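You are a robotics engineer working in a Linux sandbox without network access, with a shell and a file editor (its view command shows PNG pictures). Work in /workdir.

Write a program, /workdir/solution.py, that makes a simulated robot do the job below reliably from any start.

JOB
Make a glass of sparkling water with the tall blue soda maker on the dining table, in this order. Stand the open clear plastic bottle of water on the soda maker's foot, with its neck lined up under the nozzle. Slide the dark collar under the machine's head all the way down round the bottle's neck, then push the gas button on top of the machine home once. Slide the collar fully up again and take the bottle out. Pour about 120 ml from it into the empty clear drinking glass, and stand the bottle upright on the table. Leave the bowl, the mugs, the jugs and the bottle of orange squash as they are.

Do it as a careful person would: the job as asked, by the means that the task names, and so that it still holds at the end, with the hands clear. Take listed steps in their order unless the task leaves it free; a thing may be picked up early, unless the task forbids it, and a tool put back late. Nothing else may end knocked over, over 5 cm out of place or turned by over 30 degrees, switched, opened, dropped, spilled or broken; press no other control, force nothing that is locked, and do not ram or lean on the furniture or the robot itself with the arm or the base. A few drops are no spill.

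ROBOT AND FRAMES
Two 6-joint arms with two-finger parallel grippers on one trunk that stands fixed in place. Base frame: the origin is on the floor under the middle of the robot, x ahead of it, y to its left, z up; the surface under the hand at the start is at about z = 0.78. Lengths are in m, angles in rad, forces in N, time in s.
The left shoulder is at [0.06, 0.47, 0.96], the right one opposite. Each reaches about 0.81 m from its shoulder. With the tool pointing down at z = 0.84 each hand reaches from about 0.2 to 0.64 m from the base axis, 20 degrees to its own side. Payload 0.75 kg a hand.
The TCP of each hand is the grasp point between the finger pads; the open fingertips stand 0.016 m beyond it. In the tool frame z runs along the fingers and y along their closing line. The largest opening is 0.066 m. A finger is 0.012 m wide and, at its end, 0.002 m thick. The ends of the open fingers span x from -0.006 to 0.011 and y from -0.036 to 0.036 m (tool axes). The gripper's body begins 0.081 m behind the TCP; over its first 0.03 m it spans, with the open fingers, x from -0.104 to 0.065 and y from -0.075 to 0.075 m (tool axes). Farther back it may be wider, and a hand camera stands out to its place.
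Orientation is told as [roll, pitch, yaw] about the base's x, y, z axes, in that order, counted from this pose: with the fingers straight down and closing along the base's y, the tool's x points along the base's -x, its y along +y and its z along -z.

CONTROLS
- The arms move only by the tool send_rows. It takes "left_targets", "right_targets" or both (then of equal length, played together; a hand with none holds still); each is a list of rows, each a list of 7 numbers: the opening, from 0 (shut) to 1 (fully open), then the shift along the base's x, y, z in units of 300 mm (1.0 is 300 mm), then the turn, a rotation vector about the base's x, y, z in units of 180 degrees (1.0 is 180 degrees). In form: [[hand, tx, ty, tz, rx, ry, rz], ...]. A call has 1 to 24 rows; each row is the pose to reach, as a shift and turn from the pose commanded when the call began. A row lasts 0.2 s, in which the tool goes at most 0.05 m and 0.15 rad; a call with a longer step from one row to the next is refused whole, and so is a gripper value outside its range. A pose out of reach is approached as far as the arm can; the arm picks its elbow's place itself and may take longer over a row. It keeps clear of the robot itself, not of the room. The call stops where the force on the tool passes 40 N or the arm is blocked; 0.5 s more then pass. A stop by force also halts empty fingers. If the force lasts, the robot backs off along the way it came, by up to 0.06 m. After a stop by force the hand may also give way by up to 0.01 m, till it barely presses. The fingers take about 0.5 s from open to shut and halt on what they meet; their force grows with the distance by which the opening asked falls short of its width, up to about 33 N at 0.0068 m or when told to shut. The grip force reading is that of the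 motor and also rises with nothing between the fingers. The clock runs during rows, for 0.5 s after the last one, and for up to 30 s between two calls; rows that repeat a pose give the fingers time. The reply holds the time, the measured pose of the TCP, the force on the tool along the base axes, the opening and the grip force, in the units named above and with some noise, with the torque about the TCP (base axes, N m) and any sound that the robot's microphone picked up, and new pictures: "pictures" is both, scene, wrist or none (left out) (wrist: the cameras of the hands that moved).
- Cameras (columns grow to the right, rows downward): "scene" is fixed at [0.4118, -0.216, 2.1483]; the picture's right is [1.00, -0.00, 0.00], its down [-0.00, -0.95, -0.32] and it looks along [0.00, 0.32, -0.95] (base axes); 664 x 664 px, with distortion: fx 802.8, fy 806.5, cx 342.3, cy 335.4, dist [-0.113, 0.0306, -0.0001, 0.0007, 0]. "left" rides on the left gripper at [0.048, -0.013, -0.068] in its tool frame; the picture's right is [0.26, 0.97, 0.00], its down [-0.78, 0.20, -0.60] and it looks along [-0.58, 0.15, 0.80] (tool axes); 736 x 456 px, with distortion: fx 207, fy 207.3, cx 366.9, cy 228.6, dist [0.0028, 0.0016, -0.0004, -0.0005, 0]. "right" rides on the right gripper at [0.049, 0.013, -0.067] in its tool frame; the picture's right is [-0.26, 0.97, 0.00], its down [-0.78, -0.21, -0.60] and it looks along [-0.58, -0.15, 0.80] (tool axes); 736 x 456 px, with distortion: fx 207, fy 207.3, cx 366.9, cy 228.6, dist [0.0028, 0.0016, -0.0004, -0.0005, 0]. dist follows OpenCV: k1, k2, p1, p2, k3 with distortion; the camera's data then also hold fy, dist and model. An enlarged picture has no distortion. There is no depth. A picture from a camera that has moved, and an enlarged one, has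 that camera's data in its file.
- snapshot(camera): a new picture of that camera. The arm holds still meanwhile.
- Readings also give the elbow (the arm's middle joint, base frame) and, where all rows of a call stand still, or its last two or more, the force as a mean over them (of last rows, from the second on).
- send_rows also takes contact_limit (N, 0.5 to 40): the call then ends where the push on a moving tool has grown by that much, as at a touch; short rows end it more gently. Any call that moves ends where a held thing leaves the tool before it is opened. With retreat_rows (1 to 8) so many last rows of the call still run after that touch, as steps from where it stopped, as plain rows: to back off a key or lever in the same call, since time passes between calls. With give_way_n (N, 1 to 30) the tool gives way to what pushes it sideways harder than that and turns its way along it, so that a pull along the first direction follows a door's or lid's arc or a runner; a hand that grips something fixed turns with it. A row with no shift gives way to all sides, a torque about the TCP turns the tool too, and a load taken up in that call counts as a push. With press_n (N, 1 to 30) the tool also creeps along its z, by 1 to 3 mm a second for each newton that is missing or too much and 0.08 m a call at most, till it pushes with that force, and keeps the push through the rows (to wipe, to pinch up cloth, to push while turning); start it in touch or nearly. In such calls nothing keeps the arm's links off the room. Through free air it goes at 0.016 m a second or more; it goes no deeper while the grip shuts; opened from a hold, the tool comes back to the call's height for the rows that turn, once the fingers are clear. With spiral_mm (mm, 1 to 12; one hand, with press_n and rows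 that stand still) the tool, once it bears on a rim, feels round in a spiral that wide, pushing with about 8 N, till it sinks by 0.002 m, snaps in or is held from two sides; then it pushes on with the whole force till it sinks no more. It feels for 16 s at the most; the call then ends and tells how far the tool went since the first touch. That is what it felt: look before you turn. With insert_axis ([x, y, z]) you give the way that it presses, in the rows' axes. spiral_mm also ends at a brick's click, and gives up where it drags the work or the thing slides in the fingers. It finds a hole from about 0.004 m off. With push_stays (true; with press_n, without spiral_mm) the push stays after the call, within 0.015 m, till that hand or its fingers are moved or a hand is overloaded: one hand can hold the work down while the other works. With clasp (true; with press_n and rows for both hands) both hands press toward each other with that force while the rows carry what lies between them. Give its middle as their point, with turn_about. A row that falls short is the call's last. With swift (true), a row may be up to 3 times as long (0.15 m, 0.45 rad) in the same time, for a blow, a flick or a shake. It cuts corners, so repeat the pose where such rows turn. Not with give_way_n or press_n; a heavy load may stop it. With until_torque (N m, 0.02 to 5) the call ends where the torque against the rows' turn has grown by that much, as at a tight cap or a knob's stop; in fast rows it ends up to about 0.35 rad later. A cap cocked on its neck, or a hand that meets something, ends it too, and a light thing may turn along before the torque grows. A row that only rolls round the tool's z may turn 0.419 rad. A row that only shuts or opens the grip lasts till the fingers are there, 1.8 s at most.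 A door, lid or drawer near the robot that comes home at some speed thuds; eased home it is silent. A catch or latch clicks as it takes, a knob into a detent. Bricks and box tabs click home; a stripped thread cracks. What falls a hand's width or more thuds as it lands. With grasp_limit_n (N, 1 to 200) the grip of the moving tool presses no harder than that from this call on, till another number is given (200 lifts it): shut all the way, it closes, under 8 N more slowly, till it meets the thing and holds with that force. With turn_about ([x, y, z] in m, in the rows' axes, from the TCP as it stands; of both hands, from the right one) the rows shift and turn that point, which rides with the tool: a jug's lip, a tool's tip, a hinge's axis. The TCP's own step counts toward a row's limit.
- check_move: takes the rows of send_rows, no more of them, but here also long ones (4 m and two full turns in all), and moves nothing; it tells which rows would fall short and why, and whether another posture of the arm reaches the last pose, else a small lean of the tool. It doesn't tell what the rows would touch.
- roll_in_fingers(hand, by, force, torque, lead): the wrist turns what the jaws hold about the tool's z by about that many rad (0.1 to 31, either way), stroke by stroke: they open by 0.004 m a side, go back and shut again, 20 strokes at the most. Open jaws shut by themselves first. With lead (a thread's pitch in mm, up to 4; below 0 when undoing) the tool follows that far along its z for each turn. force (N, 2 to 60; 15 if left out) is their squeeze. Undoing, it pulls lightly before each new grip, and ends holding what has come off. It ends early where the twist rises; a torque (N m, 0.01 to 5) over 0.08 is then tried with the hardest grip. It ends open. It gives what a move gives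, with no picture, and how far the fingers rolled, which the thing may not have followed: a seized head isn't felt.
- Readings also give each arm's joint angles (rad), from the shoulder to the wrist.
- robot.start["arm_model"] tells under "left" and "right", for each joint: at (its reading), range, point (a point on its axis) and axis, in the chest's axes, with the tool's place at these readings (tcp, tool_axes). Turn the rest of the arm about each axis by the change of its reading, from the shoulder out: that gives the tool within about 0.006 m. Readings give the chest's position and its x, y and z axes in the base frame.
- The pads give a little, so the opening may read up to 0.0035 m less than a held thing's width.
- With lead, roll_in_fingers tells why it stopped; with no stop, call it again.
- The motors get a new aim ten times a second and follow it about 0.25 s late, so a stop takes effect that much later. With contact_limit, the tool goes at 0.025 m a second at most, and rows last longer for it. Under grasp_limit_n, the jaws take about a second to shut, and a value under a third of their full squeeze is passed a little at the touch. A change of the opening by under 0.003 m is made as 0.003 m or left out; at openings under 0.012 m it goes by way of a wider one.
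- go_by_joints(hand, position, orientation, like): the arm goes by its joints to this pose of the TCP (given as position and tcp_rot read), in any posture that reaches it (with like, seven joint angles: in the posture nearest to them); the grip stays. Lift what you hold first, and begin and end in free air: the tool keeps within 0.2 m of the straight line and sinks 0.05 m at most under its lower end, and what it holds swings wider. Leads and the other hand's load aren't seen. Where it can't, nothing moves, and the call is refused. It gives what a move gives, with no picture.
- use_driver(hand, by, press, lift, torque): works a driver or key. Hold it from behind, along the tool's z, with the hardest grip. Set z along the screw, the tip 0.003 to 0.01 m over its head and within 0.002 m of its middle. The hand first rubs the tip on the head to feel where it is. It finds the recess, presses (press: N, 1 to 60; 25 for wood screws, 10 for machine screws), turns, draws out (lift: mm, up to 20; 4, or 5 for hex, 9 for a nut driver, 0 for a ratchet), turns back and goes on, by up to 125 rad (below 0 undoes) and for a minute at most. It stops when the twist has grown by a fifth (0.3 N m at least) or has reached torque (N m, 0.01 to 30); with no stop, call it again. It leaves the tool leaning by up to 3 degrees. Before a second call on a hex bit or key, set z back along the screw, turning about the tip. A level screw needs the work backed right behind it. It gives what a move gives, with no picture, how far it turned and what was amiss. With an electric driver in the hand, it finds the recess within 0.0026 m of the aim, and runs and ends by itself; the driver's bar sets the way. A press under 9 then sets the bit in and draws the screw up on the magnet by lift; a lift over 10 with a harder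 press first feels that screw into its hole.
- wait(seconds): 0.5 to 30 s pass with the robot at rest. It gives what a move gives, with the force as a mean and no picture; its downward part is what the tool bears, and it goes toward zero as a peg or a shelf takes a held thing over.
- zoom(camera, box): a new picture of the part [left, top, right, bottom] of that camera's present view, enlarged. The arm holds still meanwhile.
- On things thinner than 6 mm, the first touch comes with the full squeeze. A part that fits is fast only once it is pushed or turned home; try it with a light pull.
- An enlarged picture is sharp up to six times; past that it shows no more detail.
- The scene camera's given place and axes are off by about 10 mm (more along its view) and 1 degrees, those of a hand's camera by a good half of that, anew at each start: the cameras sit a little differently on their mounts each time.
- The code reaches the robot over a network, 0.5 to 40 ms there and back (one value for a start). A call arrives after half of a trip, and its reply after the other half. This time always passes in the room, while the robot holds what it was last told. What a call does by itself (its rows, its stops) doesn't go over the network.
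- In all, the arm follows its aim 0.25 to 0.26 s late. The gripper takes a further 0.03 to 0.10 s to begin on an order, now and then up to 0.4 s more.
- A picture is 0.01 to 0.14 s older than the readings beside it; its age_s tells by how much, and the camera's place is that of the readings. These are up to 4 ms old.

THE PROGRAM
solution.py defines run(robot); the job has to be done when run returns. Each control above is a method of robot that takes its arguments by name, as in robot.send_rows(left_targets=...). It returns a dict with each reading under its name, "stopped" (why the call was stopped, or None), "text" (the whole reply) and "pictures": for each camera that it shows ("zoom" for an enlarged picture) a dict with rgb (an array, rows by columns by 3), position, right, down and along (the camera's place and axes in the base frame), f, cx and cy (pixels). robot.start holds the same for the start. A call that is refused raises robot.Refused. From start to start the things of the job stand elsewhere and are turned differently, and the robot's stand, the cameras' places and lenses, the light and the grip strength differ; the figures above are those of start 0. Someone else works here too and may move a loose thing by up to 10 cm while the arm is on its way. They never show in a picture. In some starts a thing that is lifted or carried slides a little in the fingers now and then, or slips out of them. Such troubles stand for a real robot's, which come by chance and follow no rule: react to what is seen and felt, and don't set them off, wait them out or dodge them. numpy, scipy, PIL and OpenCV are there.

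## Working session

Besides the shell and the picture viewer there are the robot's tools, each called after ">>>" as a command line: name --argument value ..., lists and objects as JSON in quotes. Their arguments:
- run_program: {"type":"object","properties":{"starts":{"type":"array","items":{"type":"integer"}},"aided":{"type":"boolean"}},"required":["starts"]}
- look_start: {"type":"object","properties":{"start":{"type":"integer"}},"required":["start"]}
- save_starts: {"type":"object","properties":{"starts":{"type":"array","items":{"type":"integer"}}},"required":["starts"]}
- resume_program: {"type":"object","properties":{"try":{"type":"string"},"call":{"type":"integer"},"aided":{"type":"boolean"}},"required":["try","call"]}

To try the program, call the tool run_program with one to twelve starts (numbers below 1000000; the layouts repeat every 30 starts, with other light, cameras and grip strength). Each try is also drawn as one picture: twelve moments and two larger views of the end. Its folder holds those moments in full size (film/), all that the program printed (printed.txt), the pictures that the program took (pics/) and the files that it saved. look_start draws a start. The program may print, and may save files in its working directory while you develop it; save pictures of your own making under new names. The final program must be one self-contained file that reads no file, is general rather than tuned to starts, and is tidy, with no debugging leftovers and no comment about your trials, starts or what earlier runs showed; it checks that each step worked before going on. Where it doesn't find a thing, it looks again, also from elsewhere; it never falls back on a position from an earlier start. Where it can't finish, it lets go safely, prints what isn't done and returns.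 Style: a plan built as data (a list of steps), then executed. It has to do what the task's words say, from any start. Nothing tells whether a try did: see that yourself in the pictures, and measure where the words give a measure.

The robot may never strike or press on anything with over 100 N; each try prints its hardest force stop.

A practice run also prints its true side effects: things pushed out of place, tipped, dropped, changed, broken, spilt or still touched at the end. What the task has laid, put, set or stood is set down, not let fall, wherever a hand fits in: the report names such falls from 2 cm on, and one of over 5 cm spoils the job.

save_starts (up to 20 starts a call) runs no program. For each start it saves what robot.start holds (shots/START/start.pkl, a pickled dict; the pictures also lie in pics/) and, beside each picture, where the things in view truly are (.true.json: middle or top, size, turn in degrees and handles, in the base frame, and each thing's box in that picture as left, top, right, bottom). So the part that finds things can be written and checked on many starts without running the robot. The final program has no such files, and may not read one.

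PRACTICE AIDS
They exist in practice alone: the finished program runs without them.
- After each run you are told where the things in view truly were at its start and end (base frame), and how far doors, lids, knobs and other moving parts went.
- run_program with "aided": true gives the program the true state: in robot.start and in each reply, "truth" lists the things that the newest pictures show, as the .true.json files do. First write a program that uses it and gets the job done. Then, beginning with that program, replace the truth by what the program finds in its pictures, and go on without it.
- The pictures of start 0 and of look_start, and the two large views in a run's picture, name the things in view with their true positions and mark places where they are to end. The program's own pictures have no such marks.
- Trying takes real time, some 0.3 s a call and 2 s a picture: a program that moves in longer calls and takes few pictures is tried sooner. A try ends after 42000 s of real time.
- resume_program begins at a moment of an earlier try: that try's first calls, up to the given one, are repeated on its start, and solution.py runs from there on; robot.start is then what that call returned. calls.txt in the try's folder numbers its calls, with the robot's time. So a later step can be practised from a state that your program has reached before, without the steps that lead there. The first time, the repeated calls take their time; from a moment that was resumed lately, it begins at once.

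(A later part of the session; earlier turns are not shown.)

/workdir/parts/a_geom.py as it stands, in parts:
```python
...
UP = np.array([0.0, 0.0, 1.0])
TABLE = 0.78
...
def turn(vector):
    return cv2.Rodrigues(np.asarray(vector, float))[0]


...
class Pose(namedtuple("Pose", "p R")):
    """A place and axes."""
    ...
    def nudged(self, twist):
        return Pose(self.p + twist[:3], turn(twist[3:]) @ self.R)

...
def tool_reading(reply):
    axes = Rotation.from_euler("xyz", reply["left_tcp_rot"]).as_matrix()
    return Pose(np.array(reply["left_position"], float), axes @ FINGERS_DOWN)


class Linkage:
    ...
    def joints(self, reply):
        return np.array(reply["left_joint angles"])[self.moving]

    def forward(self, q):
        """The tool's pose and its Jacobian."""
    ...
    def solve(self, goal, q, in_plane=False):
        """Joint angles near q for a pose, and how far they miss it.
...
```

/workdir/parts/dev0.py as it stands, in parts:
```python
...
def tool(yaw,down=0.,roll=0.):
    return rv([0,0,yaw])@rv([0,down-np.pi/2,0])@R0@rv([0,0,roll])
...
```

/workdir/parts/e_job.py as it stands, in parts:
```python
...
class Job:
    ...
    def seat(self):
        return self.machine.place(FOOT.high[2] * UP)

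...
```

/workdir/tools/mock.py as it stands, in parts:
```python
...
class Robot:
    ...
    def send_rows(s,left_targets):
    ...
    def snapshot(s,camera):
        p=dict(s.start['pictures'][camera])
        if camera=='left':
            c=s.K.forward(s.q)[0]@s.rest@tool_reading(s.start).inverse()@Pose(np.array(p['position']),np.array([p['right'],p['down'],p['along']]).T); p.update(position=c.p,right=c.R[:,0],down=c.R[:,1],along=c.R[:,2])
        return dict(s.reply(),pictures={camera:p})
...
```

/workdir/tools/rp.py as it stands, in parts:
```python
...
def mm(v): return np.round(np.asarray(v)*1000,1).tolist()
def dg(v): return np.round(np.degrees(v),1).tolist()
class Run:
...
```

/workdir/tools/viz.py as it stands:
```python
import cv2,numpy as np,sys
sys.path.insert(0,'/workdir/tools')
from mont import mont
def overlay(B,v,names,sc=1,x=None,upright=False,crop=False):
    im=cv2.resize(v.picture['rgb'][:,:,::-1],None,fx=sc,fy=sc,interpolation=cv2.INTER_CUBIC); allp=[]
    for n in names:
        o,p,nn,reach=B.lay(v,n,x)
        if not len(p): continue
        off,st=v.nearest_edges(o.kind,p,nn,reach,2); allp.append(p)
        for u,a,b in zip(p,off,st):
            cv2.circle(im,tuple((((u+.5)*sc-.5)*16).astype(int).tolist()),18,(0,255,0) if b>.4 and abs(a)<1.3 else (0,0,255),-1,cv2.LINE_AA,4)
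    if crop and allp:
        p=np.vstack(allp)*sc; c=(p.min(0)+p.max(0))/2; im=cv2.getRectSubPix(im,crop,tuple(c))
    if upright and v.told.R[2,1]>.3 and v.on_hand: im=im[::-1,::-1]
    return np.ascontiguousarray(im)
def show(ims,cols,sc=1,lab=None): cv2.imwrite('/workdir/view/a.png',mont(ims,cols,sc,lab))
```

View /workdir/runs/017_start7/film.png

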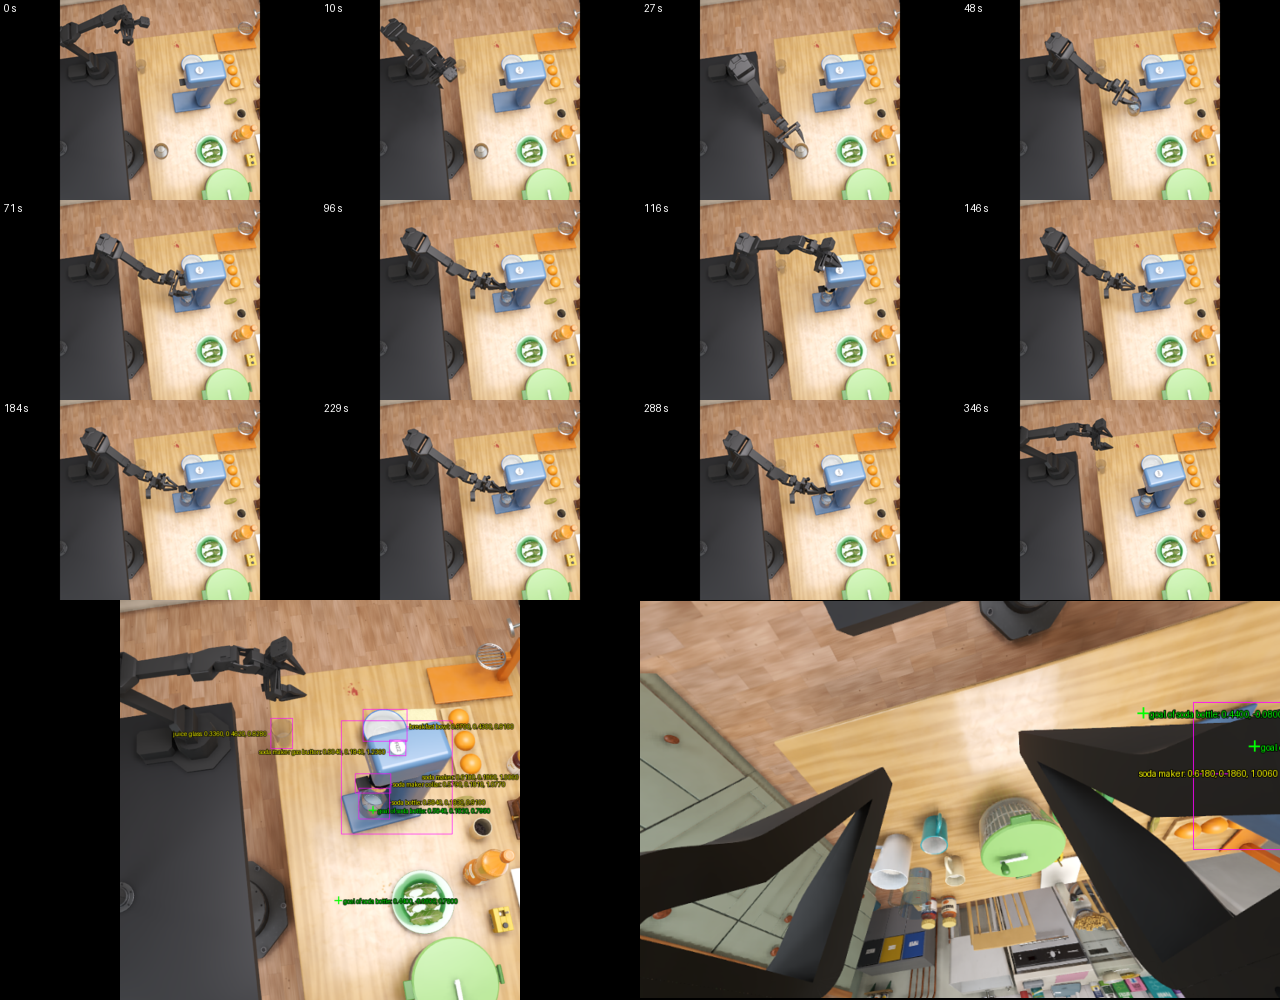

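```bash
cd /workdir/tools; cat > t_lag.py <<'E'
import sys
from rp import *
def aims(R):
    "replays the commanded pose from the rows"
    K=R.K; tool=tool_reading(R.start); q=K.joints(R.start)
    aim=K.solve(Pose(tool.p,turn(np.cross(tool.R[:,2],-UP))@tool.R),q)[0]; out={}
    for l in R.log:
        if l['k']=='view':
            if 'arm' in l: aim=l['arm']['aim']
            continue
        if l['k']=='send_rows':
            row=np.array(l['kw']['left_targets'][-1]); o=K.forward(aim)[0]
            aim=K.solve(o.nudged(np.r_[row[1:4]*.3,row[4:]*np.pi]),aim)[0]
            if l['r']['stopped']: aim=K.joints(l['r'])
        out[l['n']]=(aim.copy(),l)
    return out
if __name__=='__main__':
    R=Run(sys.argv[1]); A=aims(R)
    for n in range(int(sys.argv[2]),int(sys.argv[3])+1):
        if n in A:
            aim,l=A[n]; r=l['r']; q=R.K.joints(r); t,J=R.K.forward(q)
            tau=-J.T@np.r_[r['left_ft_force'],r['left_ft_torque']]
            print(n,l['by'][:18].ljust(18),'z',mm(t.p[2]-TABLE),'q',np.round(q,3),'lag',np.round((aim-q)*1000).astype(int),'tau',np.round(tau,1),'F',np.round(r['left_ft_force']).astype(int),'pitch',dg(np.arcsin(-t.R[2,2])),r['left_grasp_force'])
E
python3 t_lag.py 017_start7 85 98; python3 t_lag.py 017_start7 133 142;  python3 t_lag.py 017_start7 184 189; echo;  python3 t_lag.py 017_start0 289 303; grep -n "Done" ../runs/017_start17/printed.txt; grep -A30 "Done: push" ../runs/017_start17/printed.txt | grep "^[0-9]* t[0-9]* \(move<slide\|set_grip\)" | cut -c1-100
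```

```text
85 move<glide<slide_c z 345.2 q [ 0.545 -0.033  2.084 -0.056 -0.49  -1.518] lag [  7   8 -14  30 -11 -22] tau [ 0.1  0.6 -3.3  0.1 -0.4  0. ] F [-11   7  -4] pitch -0.5 0.0
86 move<glide<slide_c z 342.4 q [ 0.543  0.016  2.033 -0.045 -0.485 -1.525] lag [  1   6 -13  19  -8 -16] tau [-0.7  1.1 -2.8  0.1 -0.1 -0.1] F [-12   6  -3] pitch -0.4 0.0
87 move<glide<slide_c z 344.1 q [ 0.548  0.052  1.983 -0.044 -0.473 -1.536] lag [  3   7 -13  18  -8  -8] tau [-0.9  1.8 -2.2  0.1  0.1 -0. ] F [-12   6  -2] pitch -0.5 0.1
88 set_grip<slide_col z 343.2 q [ 0.548  0.052  1.981 -0.044 -0.464 -1.536] lag [  3   7 -11  18 -17  -8] tau [ 0.1  3.  -1.5  0.1  0.5  0.1] F [-13   8   0] pitch -0.1 28.6
89 move<slide_collar  z 339.8 q [ 0.546  0.07   2.002 -0.047 -0.545 -1.529] lag [ -1  21  21  21 -10 -12] tau [-0.4  6.5  8.4  0.2  2.6  0.2] F [ 9 -6 16] pitch -2.5 29.3
90 move<slide_collar  z 321.3 q [ 0.548  0.091  2.025 -0.037 -0.562 -1.539] lag [-5 22 19 11  0 -1] tau [-1.   6.2  8.2  0.2  3.2  0.1] F [ 8 -7 13] pitch -0.9 29.0
91 move<slide_collar  z 304.3 q [ 0.548  0.122  2.051 -0.042 -0.62  -1.536] lag [-8 24 18 16  1 -2] tau [-2.   7.4  9.6  0.3  3.1  0.1] F [  9 -10  17] pitch -1.0 29.2
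92 move<slide_collar  z 286.2 q [ 0.546  0.159  2.073 -0.047 -0.679 -1.532] lag [-8 26 17 21 -2 -6] tau [-1.4  6.9  9.9  0.4  2.9  0.2] F [ 13 -11  17] pitch -1.0 28.7
93 move<slide_collar  z 269.4 q [ 0.546  0.197  2.091 -0.049 -0.737 -1.531] lag [-11  30  15  23   0  -6] tau [-2.3  8.2  7.4  0.5  2.9  0. ] F [ 1 -6 17] pitch -1.1 29.3
95 move<slide_collar  z 247.7 q [ 0.546  0.251  2.112 -0.049 -0.819 -1.534] lag [-15  36  17  23  -4   0] tau [-2.1  9.3  9.7  0.7  3.3  0.2] F [ 7 -9 19] pitch -1.5 29.1
96 set_grip<slide_col z 247.9 q [ 0.546  0.251  2.112 -0.047 -0.82  -1.539] lag [  0   0   1   2  -8 -12] tau [ 0.2  1.2  1.7  0.   0.7 -0.1] F [3 0 2] pitch -1.6 29.0
97 set_grip<slide_col z 246.9 q [ 0.548  0.251  2.112 -0.045 -0.815 -1.552] lag [ -2   0   1   0 -13   1] tau [ 0.7  1.2  1.4 -0.1  0.7  0. ] F [2 0 2] pitch -1.3 0.1
98 move<slide_collar  z 244.4 q [ 0.546  0.119  2.302 -0.049 -0.845 -1.534] lag [ -3 -21   1   4 -20   3] tau [-0.3 -4.   0.6  0.2 -1.5  0.1] F [12 -8 -5] pitch 0.3 0.1
133 move<glide<slide_c z 250.5 q [ 0.541  0.173  2.217 -0.054 -0.841 -1.527] lag [  4   9 -16  20  -9 -13] tau [-1.4  1.8 -1.8  0.4  0.7 -0. ] F [-12   4   1] pitch -1.2 0.0
134 move<glide<slide_c z 249.6 q [ 0.541  0.204  2.162 -0.042 -0.805 -1.534] lag [  5  10 -14   8 -14  -2] tau [ 0.9  1.7 -1.9 -0.1  0.6  0.1] F [-10   8   1] pitch -0.5 0.0
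135 move<glide<slide_c z 249.8 q [ 0.543  0.236  2.112 -0.047 -0.789 -1.532] lag [  7  10 -15  13 -13  -4] tau [ 0.7  1.8 -1.9 -0.2  0.6 -0. ] F [-10   8   1] pitch -0.6 0.1
136 set_grip<slide_col z 250.0 q [ 0.545  0.237  2.108 -0.042 -0.784 -1.534] lag [  5   9 -11   8 -18  -2] tau [ 0.9  1.7 -2.4 -0.1  0.6  0.1] F [-11   9   0] pitch -0.5 29.1
137 move<slide_collar  z 250.3 q [ 0.545  0.216  2.101 -0.044 -0.714 -1.532] lag [  5 -46 -20  10 -24  -3] tau [  0.3 -10.1  -7.6  -0.   -3.3   0. ] F [  0   0 -20] pitch 1.9 28.8
138 move<slide_collar  z 253.3 q [ 0.545  0.211  2.096 -0.042 -0.705 -1.532] lag [  5 -69 -23   8 -39  -3] tau [  0.5 -15.  -10.7   0.   -5.1   0. ] F [  3  -1 -28] pitch 1.8 29.1
139 move<slide_collar  z 256.7 q [ 0.545  0.209  2.093 -0.042 -0.71  -1.531] lag [  5 -98 -25   8 -40  -5] tau [  1.3 -19.8 -12.   -0.   -7.2   0.1] F [ 13  -4 -34] pitch 1.2 28.7
140 move<slide_collar  z 256.7 q [ 0.543  0.208  2.087 -0.051 -0.695 -1.524] lag [0 0 0 0 0 0] tau [ 0.   1.2  0.3  0.   0.3 -0. ] F [-2  1  2] pitch 1.7 29.0
141 set_grip<recover   z 257.3 q [ 0.541  0.208  2.087 -0.063 -0.698 -1.522] lag [  5   0  -2  -3 -11 -13] tau [ 0.5  0.6 -0.8 -0.2 -0.2 -0.1] F [-4  3  1] pitch 1.6 29.2
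142 set_grip<recover   z 259.5 q [ 0.543  0.209  2.087 -0.068 -0.712 -1.527] lag [ 3 -1 -2  2  3 -8] tau [ 0.6 -0.1 -0.9 -0.2 -0.2 -0.1] F [-2  2  0] pitch 0.8 0.0
184 set_grip<slide_col z 259.1 q [ 0.565  0.218  2.091 -0.03  -0.742 -1.543] lag [ 4  9 -7  4  4  4] tau [ 0.9  1.8 -3.1 -0.2  0.5  0.1] F [-14  11   0] pitch -0.2 29.0
185 move<slide_collar  z 260.1 q [ 0.569  0.201  2.079 -0.021 -0.675 -1.546] lag [  1 -42 -12  -5   1   9] tau [ 0.8 -8.8 -7.9 -0.  -2.9  0.2] F [ -3   4 -18] pitch 2.0 29.1
186 move<slide_collar  z 261.8 q [ 0.567  0.199  2.077 -0.028 -0.674 -1.543] lag [  2 -70 -15   2 -12  -3] tau [  0.4 -14.7  -9.6   0.   -4.8   0. ] F [  6  -3 -27] pitch 1.8 28.8
187 move<slide_collar  z 261.5 q [ 0.567  0.199  2.075 -0.026 -0.668 -1.543] lag [0 0 0 0 0 0] tau [ 0.7 -0.2 -1.5 -0.3  0.1 -0.1] F [-4  4 -2] pitch 2.0 29.1
188 set_grip<recover   z 259.7 q [ 0.548  0.199  2.077 -0.136 -0.668 -1.513] lag [ 20   0  -2 -15   0 -28] tau [ 2.6 -0.2  0.4 -1.2 -0.3 -0.5] F [4 2 0] pitch 2.4 28.4
189 set_grip<recover   z 260.2 q [ 0.564  0.199  2.075 -0.161 -0.668 -1.534] lag [ 4  0  0 10  0 -7] tau [ 0.9  0.1 -0.9 -0.1 -0.1  0. ] F [-2  3  0] pitch 2.4 0.0

289 move<glide<slide_c z 247.6 q [ 0.534  0.239  2.1   -0.021 -0.761 -1.491] lag [  5   5 -14  12  -7  -5] tau [-0.1  2.4 -1.6  0.   0.8 -0. ] F [-12   7   2] pitch 0.4 0.0
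290 move<settle<slide_ z 245.8 q [ 0.532  0.243  2.098 -0.014 -0.759 -1.485] lag [  1   4 -14   5  -9  -3] tau [ 0.3  2.  -2.1 -0.   0.6  0. ] F [-12   8   1] pitch 0.6 0.0
291 set_grip<slide_col z 246.6 q [ 0.532  0.243  2.096 -0.014 -0.759 -1.485] lag [  1   4 -12   5  -9  -3] tau [-0.5  2.2 -2.4 -0.   0.7 -0. ] F [-15   7   1] pitch 0.5 32.6
292 move<slide_collar  z 246.6 q [ 0.532  0.225  2.089 -0.014 -0.695 -1.489] lag [  1 -43 -20   5 -11  -5] tau [-0.1 -8.1 -7.3 -0.1 -2.6 -0.1] F [ -4   2 -17] pitch 2.8 32.6
293 move<slide_collar  z 253.3 q [ 0.532  0.213  2.082 -0.014 -0.681 -1.491] lag [  2 -62 -22   5 -25  -6] tau [  0.2 -12.5 -10.4  -0.1  -4.3  -0.1] F [ -2   2 -24] pitch 2.5 33.0
294 move<slide_collar  z 268.5 q [ 0.532  0.185  2.073 -0.014 -0.661 -1.492] lag [  7 -67 -20   5 -24  -5] tau [  0.4 -13.   -8.4  -0.2  -4.4  -0.1] F [  6  -3 -23] pitch 1.5 32.9
295 move<slide_collar  z 285.9 q [ 0.531  0.148  2.054 -0.021 -0.606 -1.484] lag [  9 -67 -19  12 -27  -9] tau [  0.9 -13.2  -8.6  -0.2  -4.2   0. ] F [  7  -3 -24] pitch 1.4 33.1
296 move<slide_collar  z 302.4 q [ 0.531  0.117  2.033 -0.026 -0.557 -1.48 ] lag [ 10 -71 -18  17 -19 -14] tau [  0.4 -14.4  -8.8  -0.2  -4.4  -0.1] F [ 10  -6 -25] pitch 1.3 33.1
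297 move<slide_collar  z 320.0 q [ 0.531  0.086  2.007 -0.026 -0.501 -1.478] lag [ 12 -71 -16  17 -26 -16] tau [  1.5 -14.1  -8.8  -0.3  -4.3  -0. ] F [ 11  -3 -24] pitch 1.2 33.4
299 move<slide_collar  z 339.9 q [ 0.525  0.049  1.976 -0.037 -0.428 -1.468] lag [  6 -72 -20  28 -22 -32] tau [  0.1 -13.7  -8.9  -0.1  -4.   -0.2] F [  9  -5 -23] pitch 1.5 33.0
300 move<slide_collar  z 342.0 q [ 0.527  0.047  1.974 -0.024 -0.428 -1.487] lag [  6 -70 -21  15 -34 -19] tau [  0.7 -13.1  -8.9  -0.1  -4.1  -0.1] F [  8  -3 -22] pitch 1.3 32.9
301 set_grip<slide_col z 341.0 q [ 0.524  0.049  1.974 -0.051 -0.429 -1.464] lag [  8 -11  -9  23 -18 -27] tau [ 0.   0.2 -3.3 -0.2 -0.5 -0.2] F [-12   6  -4] pitch 1.4 32.8
302 set_grip<slide_col z 340.7 q [ 0.529  0.051  1.972 -0.037 -0.428 -1.48 ] lag [  3 -13  -7   9 -19 -11] tau [ 0.5 -1.1 -2.8  0.  -1.1  0. ] F [-5  4 -3] pitch 1.4 0.1
303 move<slide_collar  z 336.6 q [ 0.525 -0.087  2.154 -0.047 -0.473 -1.468] lag [  2 -25   9  19 -25 -10] tau [-0.5 -2.3  2.3  0.  -0.2 -0. ] F [13 -9  1] pitch 1.4 0.1
5:Done: find the soda maker, the bottle and the glass.
102:Done: stand the bottle under the nozzle.
127:Done: slide the collar down.
152:Done: push the gas button.
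181:Done: slide the collar up.
152 t174 set_grip<slide_collar [-153.2, 40.0, 250.4] F[-11, 4, 2] op 0.036
163 t185 set_grip<slide_collar [-61.6, -0.6, 246.3] F[-16, 6, 0] op 0.0064
164 t187 move<slide_collar [-61.3, -0.6, 247.1] F[-4, 2, -21] op 0.0067
165 t188 move<slide_collar [-61.8, -0.6, 255.6] F[3, -2, -23] op 0.0066
166 t190 move<slide_collar [-61.6, -0.7, 270.6] F[3, 0, -25] op 0.0066
167 t191 move<slide_collar [-61.5, -0.5, 287.7] F[4, -1, -26] op 0.0066
168 t192 move<slide_collar [-61.7, -0.6, 303.7] F[5, -1, -25] op 0.0066
169 t194 move<slide_collar [-61.4, -0.4, 319.8] F[9, -1, -23] op 0.0066
171 t196 move<slide_collar [-61.4, -1.4, 337.8] F[12, -2, -23] op 0.0066
172 t197 move<slide_collar [-62.2, -1.3, 342.5] F[28, -9, -13] op 0.0064
173 t199 set_grip<slide_collar [-64.0, -3.5, 342.5] F[-2, 6, -4] op 0.0066
174 t200 set_grip<slide_collar [-68.2, -14.8, 342.4] F[-5, 4, -4] op 0.0365
175 t202 move<slide_collar [-104.9, 16.9, 347.4] F[15, -6, 0] op 0.0365
177 t204 move<slide_collar [-166.9, 37.4, 346.7] F[14, -5, 0] op 0.0365
```

```bash
cd /workdir; for r in 010 011 012 013; do echo == $r; head -3 runs/${r}_start0/calls.txt | cut -c1-200; grep -v '^$' runs/${r}_start0/printed.txt | cut -c1-200 | tail -22; done
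```

```text
== 010
1 5.0 s send_rows
2 5.1 s snapshot
3 7.4 s send_rows
# ---- DEV
import pickle, co
[0, 0, -0.003] [0.6004, 0.2056, 1.2489] [20.2, -10.2, 17.1] {'soda maker collar': 0.0923, 'soda maker gas button': 0.004} []
[0, 0, -0.003] [0.5996, 0.2061, 1.2489] [19.6, -8.4, 17.0] {'soda maker collar': 0.0923, 'soda maker gas button': 0.004} []
[0, 0, -0.003] [0.5991, 0.2064, 1.2489] [17.6, -8.3, 18.7] {'soda maker collar': 0.0923, 'soda maker gas button': 0.004} []
[0, 0, -0.003] [0.5981, 0.2069, 1.2486] [18.0, -8.6, 18.7] {'soda maker collar': 0.0924, 'soda maker gas button': 0.004} []
[]
[0, 0, 0.06] [0.5966, 0.2076, 1.3067] [-19.9, 10.6, -20.9] {'soda maker collar': 0.0924, 'soda maker gas button': -0.0} []
[-0.115, 0.055, 0] [0.4881, 0.258, 1.302] [12.1, -5.7, 13.8] {'soda maker collar': 0.0924, 'soda maker gas button': -0.0} []
== 011
1 5.0 s send_rows
2 5.1 s snapshot
3 7.4 s send_rows
85 [0.4232, 0.2736, 1.1802] []
86 [0.4228, 0.2747, 1.1838] []
88 [0.422, 0.2737, 1.1854] []
89 [0.4914, 0.2596, 1.2731] []
90 [0.4904, 0.2596, 1.2746] []
91 [0.4898, 0.2564, 1.2762] []
92 [0.4903, 0.2567, 1.2692] []
94 [0.6067, 0.2012, 1.2642] []
95 [0.603, 0.2016, 1.2736] []
96 [0.6055, 0.1998, 1.2681] []
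97 [0.6063, 0.2012, 1.2681] []
98 [0.6055, 0.2028, 1.2679] []
100 [0.6041, 0.2048, 1.2652] []
102 [0.6038, 0.2046, 1.2558] []
104 [0.6019, 0.2051, 1.2528] []
106 [0.6016, 0.2048, 1.2493] ['heard: click']
[0, 0, -0.004] [0.6001, 0.2062, 1.2487] [18.4, -7.6, 13.4] {'soda maker collar': 0.095, 'soda maker gas button': 0.004, 'soda bottle': [0.59, 0.205, 0.91]} []
[0, 0, 0.004] [0.5986, 0.2064, 1.2507] [-11.0, 5.7, -11.9] {'soda maker collar': 0.095, 'soda maker gas button': 0.0021, 'soda bottle': [0.59, 0.205, 0.91]} []
108 [0.5985, 0.2061, 1.2516] []
111 [0.6072, 0.2027, 1.2839] []
113 [0.4842, 0.2649, 1.2781] []
{'soda maker collar': 0.095, 'soda maker gas button': -0.0, 'soda bottle': [0.59, 0.205, 0.91]}
== 012
1 5.0 s send_rows
2 5.1 s snapshot
3 7.4 s send_rows
121 [0.4946, 0.2132, 1.0171] []
122 [0.4958, 0.2122, 1.0214] []
123 [0.4954, 0.2132, 1.0194] []
124 [0.4961, 0.2138, 1.0207] []
125 [0.4954, 0.2121, 1.023] []
127 [0.5064, 0.205, 1.0227] []
128 [0.5175, 0.1981, 1.0234] []
129 [0.5296, 0.1915, 1.0241] []
130 [0.529, 0.1924, 1.0211] []
131 [0.5291, 0.1926, 1.0221] []
132 [0.5291, 0.192, 1.0244] []
133 [0.5284, 0.1915, 1.021] []
134 [0.5291, 0.1909, 1.0228] []
135 [0.5294, 0.1906, 1.0259] []
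136 [0.5293, 0.1908, 1.0264] []
137 [0.5294, 0.1913, 1.0514] []
138 [0.5293, 0.1916, 1.0791] []
139 [0.5292, 0.192, 1.1005] []
140 [0.5281, 0.1925, 1.1187] []
142 [0.5253, 0.194, 1.1346] []
143 [0.4379, 0.2443, 1.1384] []
{'soda maker collar': 0.0009, 'soda maker gas button': -0.0, 'soda bottle': ([0.589, 0.199, 0.91], 0)}
== 013
1 5.0 s send_rows
2 5.1 s snapshot
3 7.4 s send_rows
left_ft_torque: [-0.03, 0.03, 0.0]
left_opening: 0.0
left_grasp_force: 23.4
left_joint angles: [0.443, 0.255, 0.0, 1.009, 0.038, 0.71, 0.045]
left_elbow: [0.1801, 0.4131, 1.2351]
right_position: [0.2999, -0.47, 1.1585]
right_tcp_rot: [-0.002, 0.008, 0.004]
right_ft_force: [-0.4, 0.2, 0.7]
right_mean force: [-0.11, 0.08, -0.07]
right_ft_torque: [-0.01, 0.02, -0.01]
right_opening: 0.066
right_grasp_force: 0.1
right_joint angles: [0.002, -0.335, 0.0, 1.583, -0.002, 1.904, -0.003]
right_elbow: [0.0168, -0.47, 1.2632]
chest position: [-0.0001, 0.0001, 0.96]
chest axes: [[1.0, 0.0, 0.0002], [0.0, 1.0, 0.0001], [-0.0002, -0.0001, 1.0]]
[0, 0, 0.055] [0.6061, 0.2045, 1.2825] [-22.7, 11.0, -20.1] {'soda maker collar': 0.095, 'soda maker gas button': -0.0, 'soda bottle': ([0.59, 0.199, 0.91], 0)} []
[-0.128, 0.063, 0] [0.4832, 0.2637, 1.2797] [12.2, -5.9, 13.5] {'soda maker collar': 0.095, 'soda maker gas button': -0.0, 'soda bottle': ([0.59, 0.199, 0.91], 0)} []
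[0.128, -0.063, 0] [0.6054, 0.2063, 1.2842] [-22.1, 11.3, -21.3] {'soda maker collar': 0.095, 'soda maker gas button': -0.0, 'soda bottle': ([0.59, 0.199, 0.91], 0)} []
[0, 0, -0.055] [0.6041, 0.207, 1.248] [15.4, -6.8, 23.7] {'soda maker collar': 0.095, 'soda maker gas button': 0.004, 'soda bottle': ([0.59, 0.199, 0.91], 0)} ['heard: click']
[0, 0, 0.055] [0.6057, 0.2046, 1.2825] [-23.6, 11.1, -20.7] {'soda maker collar': 0.095, 'soda maker gas button': -0.0, 'soda bottle': ([0.59, 0.199, 0.91], 0)} []
[-0.128, 0.063, 0] [0.4838, 0.2636, 1.2786] [12.2, -5.4, 12.7] {'soda maker collar': 0.095, 'soda maker gas button': -0.0, 'soda bottle': ([0.59, 0.199, 0.91], 0)} []
```

```bash
cd /workdir; cat > solution.py <<'E'
import numpy as np
def run(robot):
    def say(tag, r):
        s = robot.snapshot(camera='left'); T = {t['name']: t for t in s.get('truth', [])}
        c = T.get('soda maker collar', {}); seat = T.get("soda maker's seat", {})
        print(tag, np.round(r['left_position'], 4).tolist(), r['left_ft_force'], r.get('left_mean force'), r['left_ft_torque'], np.round(r['left_joint angles'], 3).tolist(), 'collar', c.get('now'), c.get('centre'), c.get('axis'), seat.get('top'), r['stopped'])
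    def step(d, n=2, **k):
        rows = [[0, *(np.array(d) * (i + 1) / n / .3).tolist(), 0, 0, 0] for i in range(n)]
        r = robot.send_rows(left_targets=rows + rows[-1:] * 2, **k); say(d, r); return r
    r = step([0, 0, 0]); z0 = r['left_position'][2]
    for i in range(16):
        r = step([0, 0, .007])
        if r['stopped'] or r['left_ft_force'][2] < -35 or r['left_position'][2] > z0 + .05: break
    print('down')
    for i in range(24):
        r = step([0, 0, -.007])
        if r['stopped'] or r['left_ft_force'][2] > 25: break
    print('\n' * 1500)
E
```

```text
(no output)
```

>>> resume_program --try "017_start7" --call 96 --aided true

```text
start 7: the program ran to its end; ended at 154 s after 78 calls; force stops 0; side effects: soda maker collar is still touched; picture: runs/018_start7/film.png
truly, at the start (base frame, m): soda bottle middle [0.39, -0.097, 0.894], turned 98.0 degrees; soda maker's seat top [0.59, 0.2, 0.795], turned -90.0 degrees; soda maker collar middle [0.585, 0.2, 1.15], slid to 0.0006 (shut 0.0, open 0.095); soda maker gas button middle [0.61, 0.2, 1.236], slid to -0.0 (shut 0.0, open 0.004); juice glass middle [0.336, 0.462, 0.828], turned 36.0 degrees; dining table top [0.44, -0.08, 0.78], turned 90.0 degrees
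truly, at the end (base frame, m): soda bottle middle [0.589, 0.2, 0.91], turned 132.0 degrees; soda maker collar middle [0.584, 0.198, 1.056], slid to 0.095 (shut 0.0, open 0.095); soda maker gas button middle [0.609, 0.199, 1.236], slid to -0.0 (shut 0.0, open 0.004); juice glass middle [0.336, 0.462, 0.828], turned 36.0 degrees; dining table top [0.44, -0.08, 0.78], turned 90.0 degrees; soda maker middle [0.624, 0.199, 1.006], turned -89.0 degrees; breakfast bowl middle [0.67, 0.43, 0.81], turned 90.0 degrees; wet lettuce leaf middle [0.689, -0.092, 0.792], turned -82.0 degrees; wilted lettuce leaf middle [0.88, 0.161, 0.784], turned 99.0 degrees; green side plate middle [0.69, -0.13, 0.792], turned 90.0 degrees; lid middle [0.87, -0.07, 1.058], turned -90.0 degrees; wet lettuce leaf middle [0.689, -0.137, 0.792], turned -80.0 degrees; yellow dish cloth middle [0.797, 0.442, 0.781], its own corners [[0.871, 0.365, 0.781], [0.873, 0.513, 0.781], [0.726, 0.518, 0.781], [0.724, 0.37, 0.781]], 100% lying open
truly, parts that move: soda maker collar slides from 0 (shut) to 95 (open) mm: 0.6 at the start, 0.6 to 95 on the way, 95 at the end; soda maker gas button slides from 0 (shut) to 4 (open) mm: -0 at the start, -0 to -0 on the way, -0 at the end; salad spinner lid turns from 0 (shut) to 105 (open) degrees: -0 at the start, -0 to -0 on the way, -0 at the end; salad spinner crank turns from 0 (shut) to 360 (open) degrees: -0 at the start, -0 to -0 on the way, -0 at the end; salad spinner basket turns from 0 (shut) to 360 (open) degrees: -0 at the start, -0 to -0 on the way, -0 at the end
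34] collar 0.0876 [0.584, 0.198, 1.063] [0.0, 0.0, -1.0] [0.589, 0.198, 0.795] None
[0, 0, -0.007] [0.5187, 0.1796, 1.0276] [0.9, 0.5, 15.7] [1.33, -0.16, 16.13] [0.24, 0.49, -0.29] [0.546, 0.274, 0.0, 2.115, -0.061, -0.89, -1.536] collar 0.0946 [0.584, 0.198, 1.056] [0.0, 0.0, -1.0] [0.589, 0.198, 0.795] None
[0, 0, -0.007] [0.5188, 0.1796, 1.0271] [0.0, 1.3, 18.8] [-0.27, -0.18, 19.82] [0.33, 0.59, -0.16] [0.546, 0.284, 0.0, 2.115, -0.058, -0.916, -1.541] collar 0.095 [0.584, 0.198, 1.056] [0.0, 0.0, -1.0] [0.589, 0.198, 0.795] None
[0, 0, -0.007] [0.5187, 0.1795, 1.0269] [1.7, -2.0, 23.7] [0.65, -1.13, 23.35] [0.33, 0.59, -0.12] [0.546, 0.293, 0.0, 2.117, -0.058, -0.941, -1.541] collar 0.095 [0.584, 0.198, 1.056] [0.0, 0.0, -1.0] [0.589, 0.198, 0.795] None
[0, 0, -0.007] [0.5186, 0.1795, 1.0267] [0.9, -1.2, 26.9] [0.14, -0.63, 27.16] [0.38, 0.56, -0.16] [0.546, 0.302, 0.0, 2.117, -0.058, -0.965, -1.543] collar 0.095 [0.584, 0.198, 1.056] [0.0, 0.0, -1.0] [0.589, 0.198, 0.795] None
```

```bash
cd /workdir; grep -v '^$' runs/018_start7/printed.txt | cut -c1-260 | sed 's/\[0.0, 0.0, -1.0\]//'
```

```text
[0, 0, 0] [0.5199, 0.1818, 1.028] [2.3, 0.0, 1.5] [2.93, 0.63, 1.85] [-0.2, -0.23, -0.27] [0.546, 0.251, 0.0, 2.112, -0.047, -0.82, -1.539] collar 0.095 [0.585, 0.2, 1.056]  [0.59, 0.2, 0.795] None
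[0, 0, 0.007] [0.5199, 0.1819, 1.0281] [3.2, -0.8, 0.0] [2.44, -2.04, 0.21] [-0.38, -0.35, 0.02] [0.546, 0.246, 0.0, 2.11, -0.045, -0.805, -1.541] collar 0.095 [0.585, 0.2, 1.056]  [0.59, 0.2, 0.795] None
[0, 0, 0.007] [0.52, 0.1821, 1.0283] [2.1, -2.5, -0.8] [2.1, -2.35, -1.21] [-0.45, -0.41, 0.1] [0.546, 0.237, 0.0, 2.107, -0.047, -0.775, -1.541] collar 0.095 [0.585, 0.2, 1.056]  [0.59, 0.2, 0.795] None
[0, 0, 0.007] [0.52, 0.1821, 1.0284] [2.3, -0.9, -4.9] [1.84, -2.23, -4.07] [-0.45, -0.45, 0.12] [0.546, 0.23, 0.0, 2.105, -0.047, -0.754, -1.541] collar 0.095 [0.585, 0.2, 1.056]  [0.59, 0.2, 0.795] None
[0, 0, 0.007] [0.5203, 0.1823, 1.0286] [0.4, -1.3, -8.1] [0.72, -1.26, -7.54] [-0.54, -0.55, 0.08] [0.546, 0.222, 0.0, 2.101, -0.051, -0.724, -1.538] collar 0.095 [0.585, 0.2, 1.056]  [0.59, 0.2, 0.795] None
[0, 0, 0.007] [0.5205, 0.1823, 1.0288] [-0.4, -0.2, -12.1] [-0.67, -0.53, -11.56] [-0.55, -0.59, 0.13] [0.546, 0.215, 0.0, 2.098, -0.052, -0.698, -1.534] collar 0.095 [0.585, 0.2, 1.056]  [0.59, 0.2, 0.795] None
[0, 0, 0.007] [0.5206, 0.1824, 1.029] [-0.6, 0.8, -14.1] [-1.91, -0.06, -14.49] [-0.51, -0.55, 0.09] [0.546, 0.209, 0.0, 2.094, -0.054, -0.675, -1.532] collar 0.0949 [0.585, 0.2, 1.056]  [0.59, 0.2, 0.795] None
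[0, 0, 0.007] [0.5215, 0.1825, 1.0301] [-0.6, -0.4, -16.7] [-0.31, -0.41, -17.6] [-0.57, -0.49, 0.3] [0.543, 0.202, 0.0, 2.087, -0.065, -0.648, -1.522] collar 0.0949 [0.586, 0.2, 1.056]  [0.59, 0.2, 0.796] None
[0, 0, 0.007] [0.5221, 0.1826, 1.0308] [2.3, -1.8, -20.9] [2.24, -1.47, -20.82] [-0.52, -0.49, 0.09] [0.543, 0.197, 0.0, 2.08, -0.066, -0.623, -1.522] collar 0.0948 [0.586, 0.2, 1.057] [-0.01, 0.0, -1.0] [0.59, 0.2, 0.796] None
[0, 0, 0.007] [0.5226, 0.1829, 1.0366] [2.6, -1.3, -20.0] [2.91, -1.56, -21.14] [-0.51, -0.48, 0.14] [0.541, 0.185, 0.0, 2.072, -0.07, -0.599, -1.518] collar 0.0893 [0.587, 0.2, 1.063] [-0.01, 0.0, -1.0] [0.59, 0.2, 0.797] None
[0, 0, 0.007] [0.5238, 0.183, 1.0432] [3.4, -1.6, -21.4] [2.07, -1.24, -21.24] [-0.51, -0.45, 0.12] [0.539, 0.173, 0.0, 2.061, -0.073, -0.574, -1.513] collar 0.0835 [0.588, 0.2, 1.069] [-0.01, 0.0, -1.0] [0.59, 0.2, 0.797] None
[0, 0, 0.007] [0.5245, 0.1831, 1.0497] [1.9, -0.9, -21.9] [2.62, -1.22, -21.1] [-0.5, -0.42, 0.1] [0.539, 0.161, 0.0, 2.051, -0.077, -0.552, -1.51] collar 0.0773 [0.589, 0.2, 1.076] [-0.01, 0.0, -1.0] [0.59, 0.2, 0.798] None
[0, 0, 0.007] [0.5252, 0.1831, 1.0572] [3.5, -0.2, -20.6] [2.78, -1.05, -20.81] [-0.53, -0.39, 0.18] [0.538, 0.147, 0.0, 2.039, -0.082, -0.527, -1.503] collar 0.0704 [0.59, 0.2, 1.083] [-0.02, 0.0, -1.0] [0.59, 0.2, 0.798] None
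[0, 0, 0.007] [0.5261, 0.183, 1.0642] [3.5, -0.1, -20.1] [4.1, 0.16, -21.02] [-0.43, -0.47, 0.11] [0.538, 0.134, 0.0, 2.026, -0.08, -0.503, -1.503] collar 0.0636 [0.59, 0.2, 1.09] [-0.02, 0.0, -1.0] [0.59, 0.2, 0.798] None
[0, 0, 0.007] [0.5269, 0.1827, 1.071] [4.2, -0.8, -19.9] [3.7, -0.85, -20.78] [-0.51, -0.44, 0.14] [0.538, 0.126, 0.0, 2.014, -0.082, -0.48, -1.499] collar 0.0574 [0.591, 0.199, 1.097] [-0.02, 0.0, -1.0] [0.59, 0.199, 0.799] None
[0, 0, 0.007] [0.5277, 0.1822, 1.0771] [3.9, -0.3, -20.4] [3.22, -1.05, -20.3] [-0.54, -0.43, 0.27] [0.538, 0.117, 0.0, 2.0, -0.086, -0.459, -1.496] collar 0.0521 [0.592, 0.199, 1.102] [-0.02, 0.0, -1.0] [0.59, 0.199, 0.799] None
[0, 0, 0.007] [0.5279, 0.1816, 1.084] [3.6, -1.1, -20.6] [3.17, -1.09, -20.54] [-0.59, -0.39, 0.24] [0.538, 0.106, 0.0, 1.988, -0.094, -0.436, -1.487] collar 0.0451 [0.592, 0.198, 1.109] [-0.02, 0.0, -1.0] [0.59, 0.198, 0.799] None
down
[0, 0, -0.007] [0.528, 0.1811, 1.0874] [13.4, -7.6, -8.3] [13.3, -7.16, -8.4] [0.04, 0.46, 0.2] [0.538, 0.105, 0.0, 1.988, -0.096, -0.45, -1.485] collar 0.0416 [0.592, 0.198, 1.113] [-0.02, 0.0, -1.0] [0.59, 0.198, 0.799] None
[0, 0, -0.007] [0.5262, 0.1814, 1.0876] [13.4, -6.2, -5.3] [13.98, -6.18, -4.15] [0.15, 0.39, 0.12] [0.539, 0.105, 0.0, 1.998, -0.094, -0.473, -1.491] collar 0.0402 [0.591, 0.198, 1.114] [-0.02, 0.0, -1.0] [0.59, 0.198, 0.798] None
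[0, 0, -0.007] [0.5242, 0.1813, 1.0868] [9.3, -4.7, -1.2] [9.59, -4.21, -0.97] [0.16, 0.4, 0.08] [0.541, 0.105, 0.0, 2.011, -0.089, -0.497, -1.497] collar 0.0395 [0.588, 0.198, 1.113] [-0.01, 0.0, -1.0] [0.589, 0.198, 0.797] None
[0, 0, -0.007] [0.5225, 0.1813, 1.0872] [3.4, -3.5, 0.6] [4.51, -3.32, 0.1] [0.16, 0.56, 0.19] [0.541, 0.105, 0.0, 2.018, -0.089, -0.517, -1.497] collar 0.0383 [0.587, 0.198, 1.114] [-0.01, 0.0, -1.0] [0.589, 0.198, 0.797] None
[0, 0, -0.007] [0.5206, 0.1814, 1.086] [1.5, -0.7, -0.4] [1.9, -0.75, 0.19] [0.29, 0.52, 0.03] [0.543, 0.106, 0.0, 2.032, -0.089, -0.541, -1.503] collar 0.0381 [0.585, 0.198, 1.113]  [0.589, 0.198, 0.796] None
[0, 0, -0.007] [0.5197, 0.1813, 1.0853] [1.7, -0.5, 1.2] [1.45, -0.5, 1.73] [0.29, 0.51, -0.07] [0.545, 0.11, 0.0, 2.04, -0.084, -0.571, -1.51] collar 0.038 [0.584, 0.198, 1.113]  [0.589, 0.198, 0.795] None
[0, 0, -0.007] [0.5195, 0.1812, 1.0851] [4.9, -2.5, 4.4] [3.69, -1.8, 4.14] [0.33, 0.49, -0.13] [0.545, 0.115, 0.0, 2.046, -0.08, -0.595, -1.513] collar 0.038 [0.584, 0.198, 1.113]  [0.589, 0.198, 0.795] None
[0, 0, -0.007] [0.5195, 0.1811, 1.0849] [3.1, -3.8, 8.1] [2.33, -2.67, 7.58] [0.32, 0.56, -0.02] [0.545, 0.124, 0.0, 2.051, -0.08, -0.627, -1.513] collar 0.038 [0.584, 0.198, 1.113]  [0.589, 0.198, 0.795] None
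[0, 0, -0.007] [0.5194, 0.1811, 1.0845] [5.9, -3.0, 11.8] [5.66, -3.53, 11.32] [0.36, 0.58, -0.07] [0.545, 0.131, 0.0, 2.054, -0.079, -0.654, -1.515] collar 0.038 [0.584, 0.198, 1.113]  [0.589, 0.198, 0.795] None
[0, 0, -0.007] [0.5194, 0.1809, 1.0843] [7.0, -3.4, 13.3] [6.29, -2.94, 13.86] [0.4, 0.56, -0.11] [0.545, 0.138, 0.0, 2.059, -0.073, -0.682, -1.522] collar 0.0381 [0.584, 0.198, 1.113]  [0.589, 0.198, 0.795] None
[0, 0, -0.007] [0.5191, 0.1809, 1.0817] [9.0, -5.1, 16.7] [8.71, -5.54, 16.23] [0.33, 0.5, -0.11] [0.545, 0.148, 0.0, 2.065, -0.072, -0.712, -1.522] collar 0.0407 [0.584, 0.198, 1.11]  [0.589, 0.198, 0.795] None
[0, 0, -0.007] [0.5189, 0.1805, 1.0749] [9.0, -4.8, 16.0] [9.3, -5.57, 16.01] [0.34, 0.52, -0.24] [0.545, 0.162, 0.0, 2.073, -0.072, -0.735, -1.524] collar 0.0474 [0.584, 0.198, 1.103]  [0.589, 0.198, 0.795] None
[0, 0, -0.007] [0.519, 0.1805, 1.0691] [8.4, -4.2, 16.0] [7.48, -4.01, 15.97] [0.37, 0.52, -0.2] [0.545, 0.176, 0.0, 2.08, -0.07, -0.756, -1.525] collar 0.0532 [0.584, 0.198, 1.098]  [0.589, 0.198, 0.795] None
[0, 0, -0.007] [0.5189, 0.1804, 1.0624] [5.4, -3.9, 17.4] [6.12, -3.58, 16.42] [0.26, 0.47, -0.21] [0.545, 0.19, 0.0, 2.086, -0.068, -0.778, -1.527] collar 0.0597 [0.584, 0.198, 1.091]  [0.589, 0.198, 0.795] None
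[0, 0, -0.007] [0.5188, 0.1802, 1.0556] [6.8, -6.2, 16.4] [6.85, -4.79, 16.3] [0.29, 0.53, -0.15] [0.545, 0.206, 0.0, 2.094, -0.068, -0.801, -1.529] collar 0.0668 [0.584, 0.198, 1.084]  [0.589, 0.198, 0.795] None
[0, 0, -0.007] [0.5188, 0.1801, 1.0484] [4.0, -3.1, 15.1] [4.76, -1.92, 16.52] [0.31, 0.49, -0.28] [0.546, 0.223, 0.0, 2.1, -0.066, -0.824, -1.531] collar 0.074 [0.584, 0.198, 1.077]  [0.589, 0.198, 0.795] None
[0, 0, -0.007] [0.5189, 0.1799, 1.0416] [3.3, -1.4, 17.4] [3.5, -1.35, 16.41] [0.28, 0.49, -0.31] [0.546, 0.241, 0.0, 2.105, -0.065, -0.846, -1.532] collar 0.0808 [0.584, 0.198, 1.07]  [0.589, 0.198, 0.795] None
[0, 0, -0.007] [0.5186, 0.18, 1.0345] [1.2, -0.9, 16.1] [2.08, -0.82, 16.16] [0.26, 0.46, -0.3] [0.546, 0.257, 0.0, 2.11, -0.063, -0.867, -1.534] collar 0.0876 [0.584, 0.198, 1.063]  [0.589, 0.198, 0.795] None
[0, 0, -0.007] [0.5187, 0.1796, 1.0276] [0.9, 0.5, 15.7] [1.33, -0.16, 16.13] [0.24, 0.49, -0.29] [0.546, 0.274, 0.0, 2.115, -0.061, -0.89, -1.536] collar 0.0946 [0.584, 0.198, 1.056]  [0.589, 0.198, 0.795] None
[0, 0, -0.007] [0.5188, 0.1796, 1.0271] [0.0, 1.3, 18.8] [-0.27, -0.18, 19.82] [0.33, 0.59, -0.16] [0.546, 0.284, 0.0, 2.115, -0.058, -0.916, -1.541] collar 0.095 [0.584, 0.198, 1.056]  [0.589, 0.198, 0.795] None
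[0, 0, -0.007] [0.5187, 0.1795, 1.0269] [1.7, -2.0, 23.7] [0.65, -1.13, 23.35] [0.33, 0.59, -0.12] [0.546, 0.293, 0.0, 2.117, -0.058, -0.941, -1.541] collar 0.095 [0.584, 0.198, 1.056]  [0.589, 0.198, 0.795] None
[0, 0, -0.007] [0.5186, 0.1795, 1.0267] [0.9, -1.2, 26.9] [0.14, -0.63, 27.16] [0.38, 0.56, -0.16] [0.546, 0.302, 0.0, 2.117, -0.058, -0.965, -1.543] collar 0.095 [0.584, 0.198, 1.056]  [0.589, 0.198, 0.795] None
```

>>> resume_program --try "017_start7" --call 136 --aided true

```text
start 7: the program ran to its end; ended at 206 s after 74 calls; force stops 0; side effects: soda maker collar is still touched; picture: runs/019_start7/film.png
truly, at the start (base frame, m): soda bottle middle [0.39, -0.097, 0.894], turned 98.0 degrees; soda maker's seat top [0.59, 0.2, 0.795], turned -90.0 degrees; soda maker collar middle [0.585, 0.2, 1.15], slid to 0.0006 (shut 0.0, open 0.095); soda maker gas button middle [0.61, 0.2, 1.236], slid to -0.0 (shut 0.0, open 0.004); juice glass middle [0.336, 0.462, 0.828], turned 36.0 degrees; dining table top [0.44, -0.08, 0.78], turned 90.0 degrees
truly, at the end (base frame, m): soda bottle middle [0.589, 0.198, 0.91], turned 132.0 degrees; soda maker collar middle [0.583, 0.197, 1.056], slid to 0.095 (shut 0.0, open 0.095); soda maker gas button middle [0.609, 0.197, 1.236], slid to -0.0 (shut 0.0, open 0.004); juice glass middle [0.336, 0.462, 0.828], turned 36.0 degrees; dining table top [0.44, -0.08, 0.78], turned 90.0 degrees; soda maker middle [0.624, 0.197, 1.006], turned -89.0 degrees; breakfast bowl middle [0.67, 0.43, 0.81], turned 90.0 degrees; wet lettuce leaf middle [0.689, -0.092, 0.792], turned -82.0 degrees; wilted lettuce leaf middle [0.88, 0.161, 0.784], turned 99.0 degrees; green side plate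 middle [0.69, -0.13, 0.792], turned 90.0 degrees; lid middle [0.87, -0.07, 1.058], turned -90.0 degrees; wet lettuce leaf middle [0.689, -0.137, 0.792], turned -80.0 degrees; yellow dish cloth middle [0.797, 0.442, 0.781], its own corners [[0.871, 0.365, 0.781], [0.873, 0.513, 0.781], [0.726, 0.518, 0.781], [0.724, 0.37, 0.781]], 100% lying open
truly, parts that move: soda maker collar slides from 0 (shut) to 95 (open) mm: 0.6 at the start, 0.6 to 95 on the way, 95 at the end; soda maker gas button slides from 0 (shut) to 4 (open) mm: -0 at the start, -0 to 2.9 on the way, -0 at the end
.8] [-1.19, 0.43, 16.38] [0.39, 0.45, -0.21] [0.55, 0.243, 0.0, 2.101, -0.056, -0.84, -1.525] collar 0.0815 [0.583, 0.197, 1.069] [0.0, 0.0, -1.0] None None
[0, 0, -0.007] [0.5195, 0.1788, 1.0337] [-2.2, 1.0, 15.8] [-3.49, 1.56, 16.13] [0.38, 0.42, -0.19] [0.55, 0.26, 0.0, 2.107, -0.054, -0.86, -1.527] collar 0.0887 [0.583, 0.197, 1.062] [0.0, 0.0, -1.0] None None
[0, 0, -0.007] [0.5193, 0.1786, 1.0274] [-3.9, 1.6, 17.6] [-4.68, 2.31, 16.93] [0.46, 0.49, -0.17] [0.55, 0.278, 0.0, 2.11, -0.052, -0.885, -1.529] collar 0.095 [0.583, 0.197, 1.056] [0.0, 0.0, -1.0] None None
[0, 0, -0.007] [0.5193, 0.1785, 1.0271] [-8.4, 4.3, 21.8] [-8.48, 4.49, 21.0] [0.43, 0.49, -0.11] [0.55, 0.286, 0.0, 2.112, -0.052, -0.911, -1.531] collar 0.095 [0.583, 0.197, 1.056] [0.0, 0.0, -1.0] None None
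[0, 0, -0.007] [0.5194, 0.1783, 1.0269] [-9.3, 5.9, 25.1] [-10.23, 5.52, 24.85] [0.41, 0.48, -0.09] [0.55, 0.295, 0.0, 2.112, -0.052, -0.935, -1.532] collar 0.095 [0.583, 0.197, 1.056] [0.0, 0.0, -1.0] None None
```

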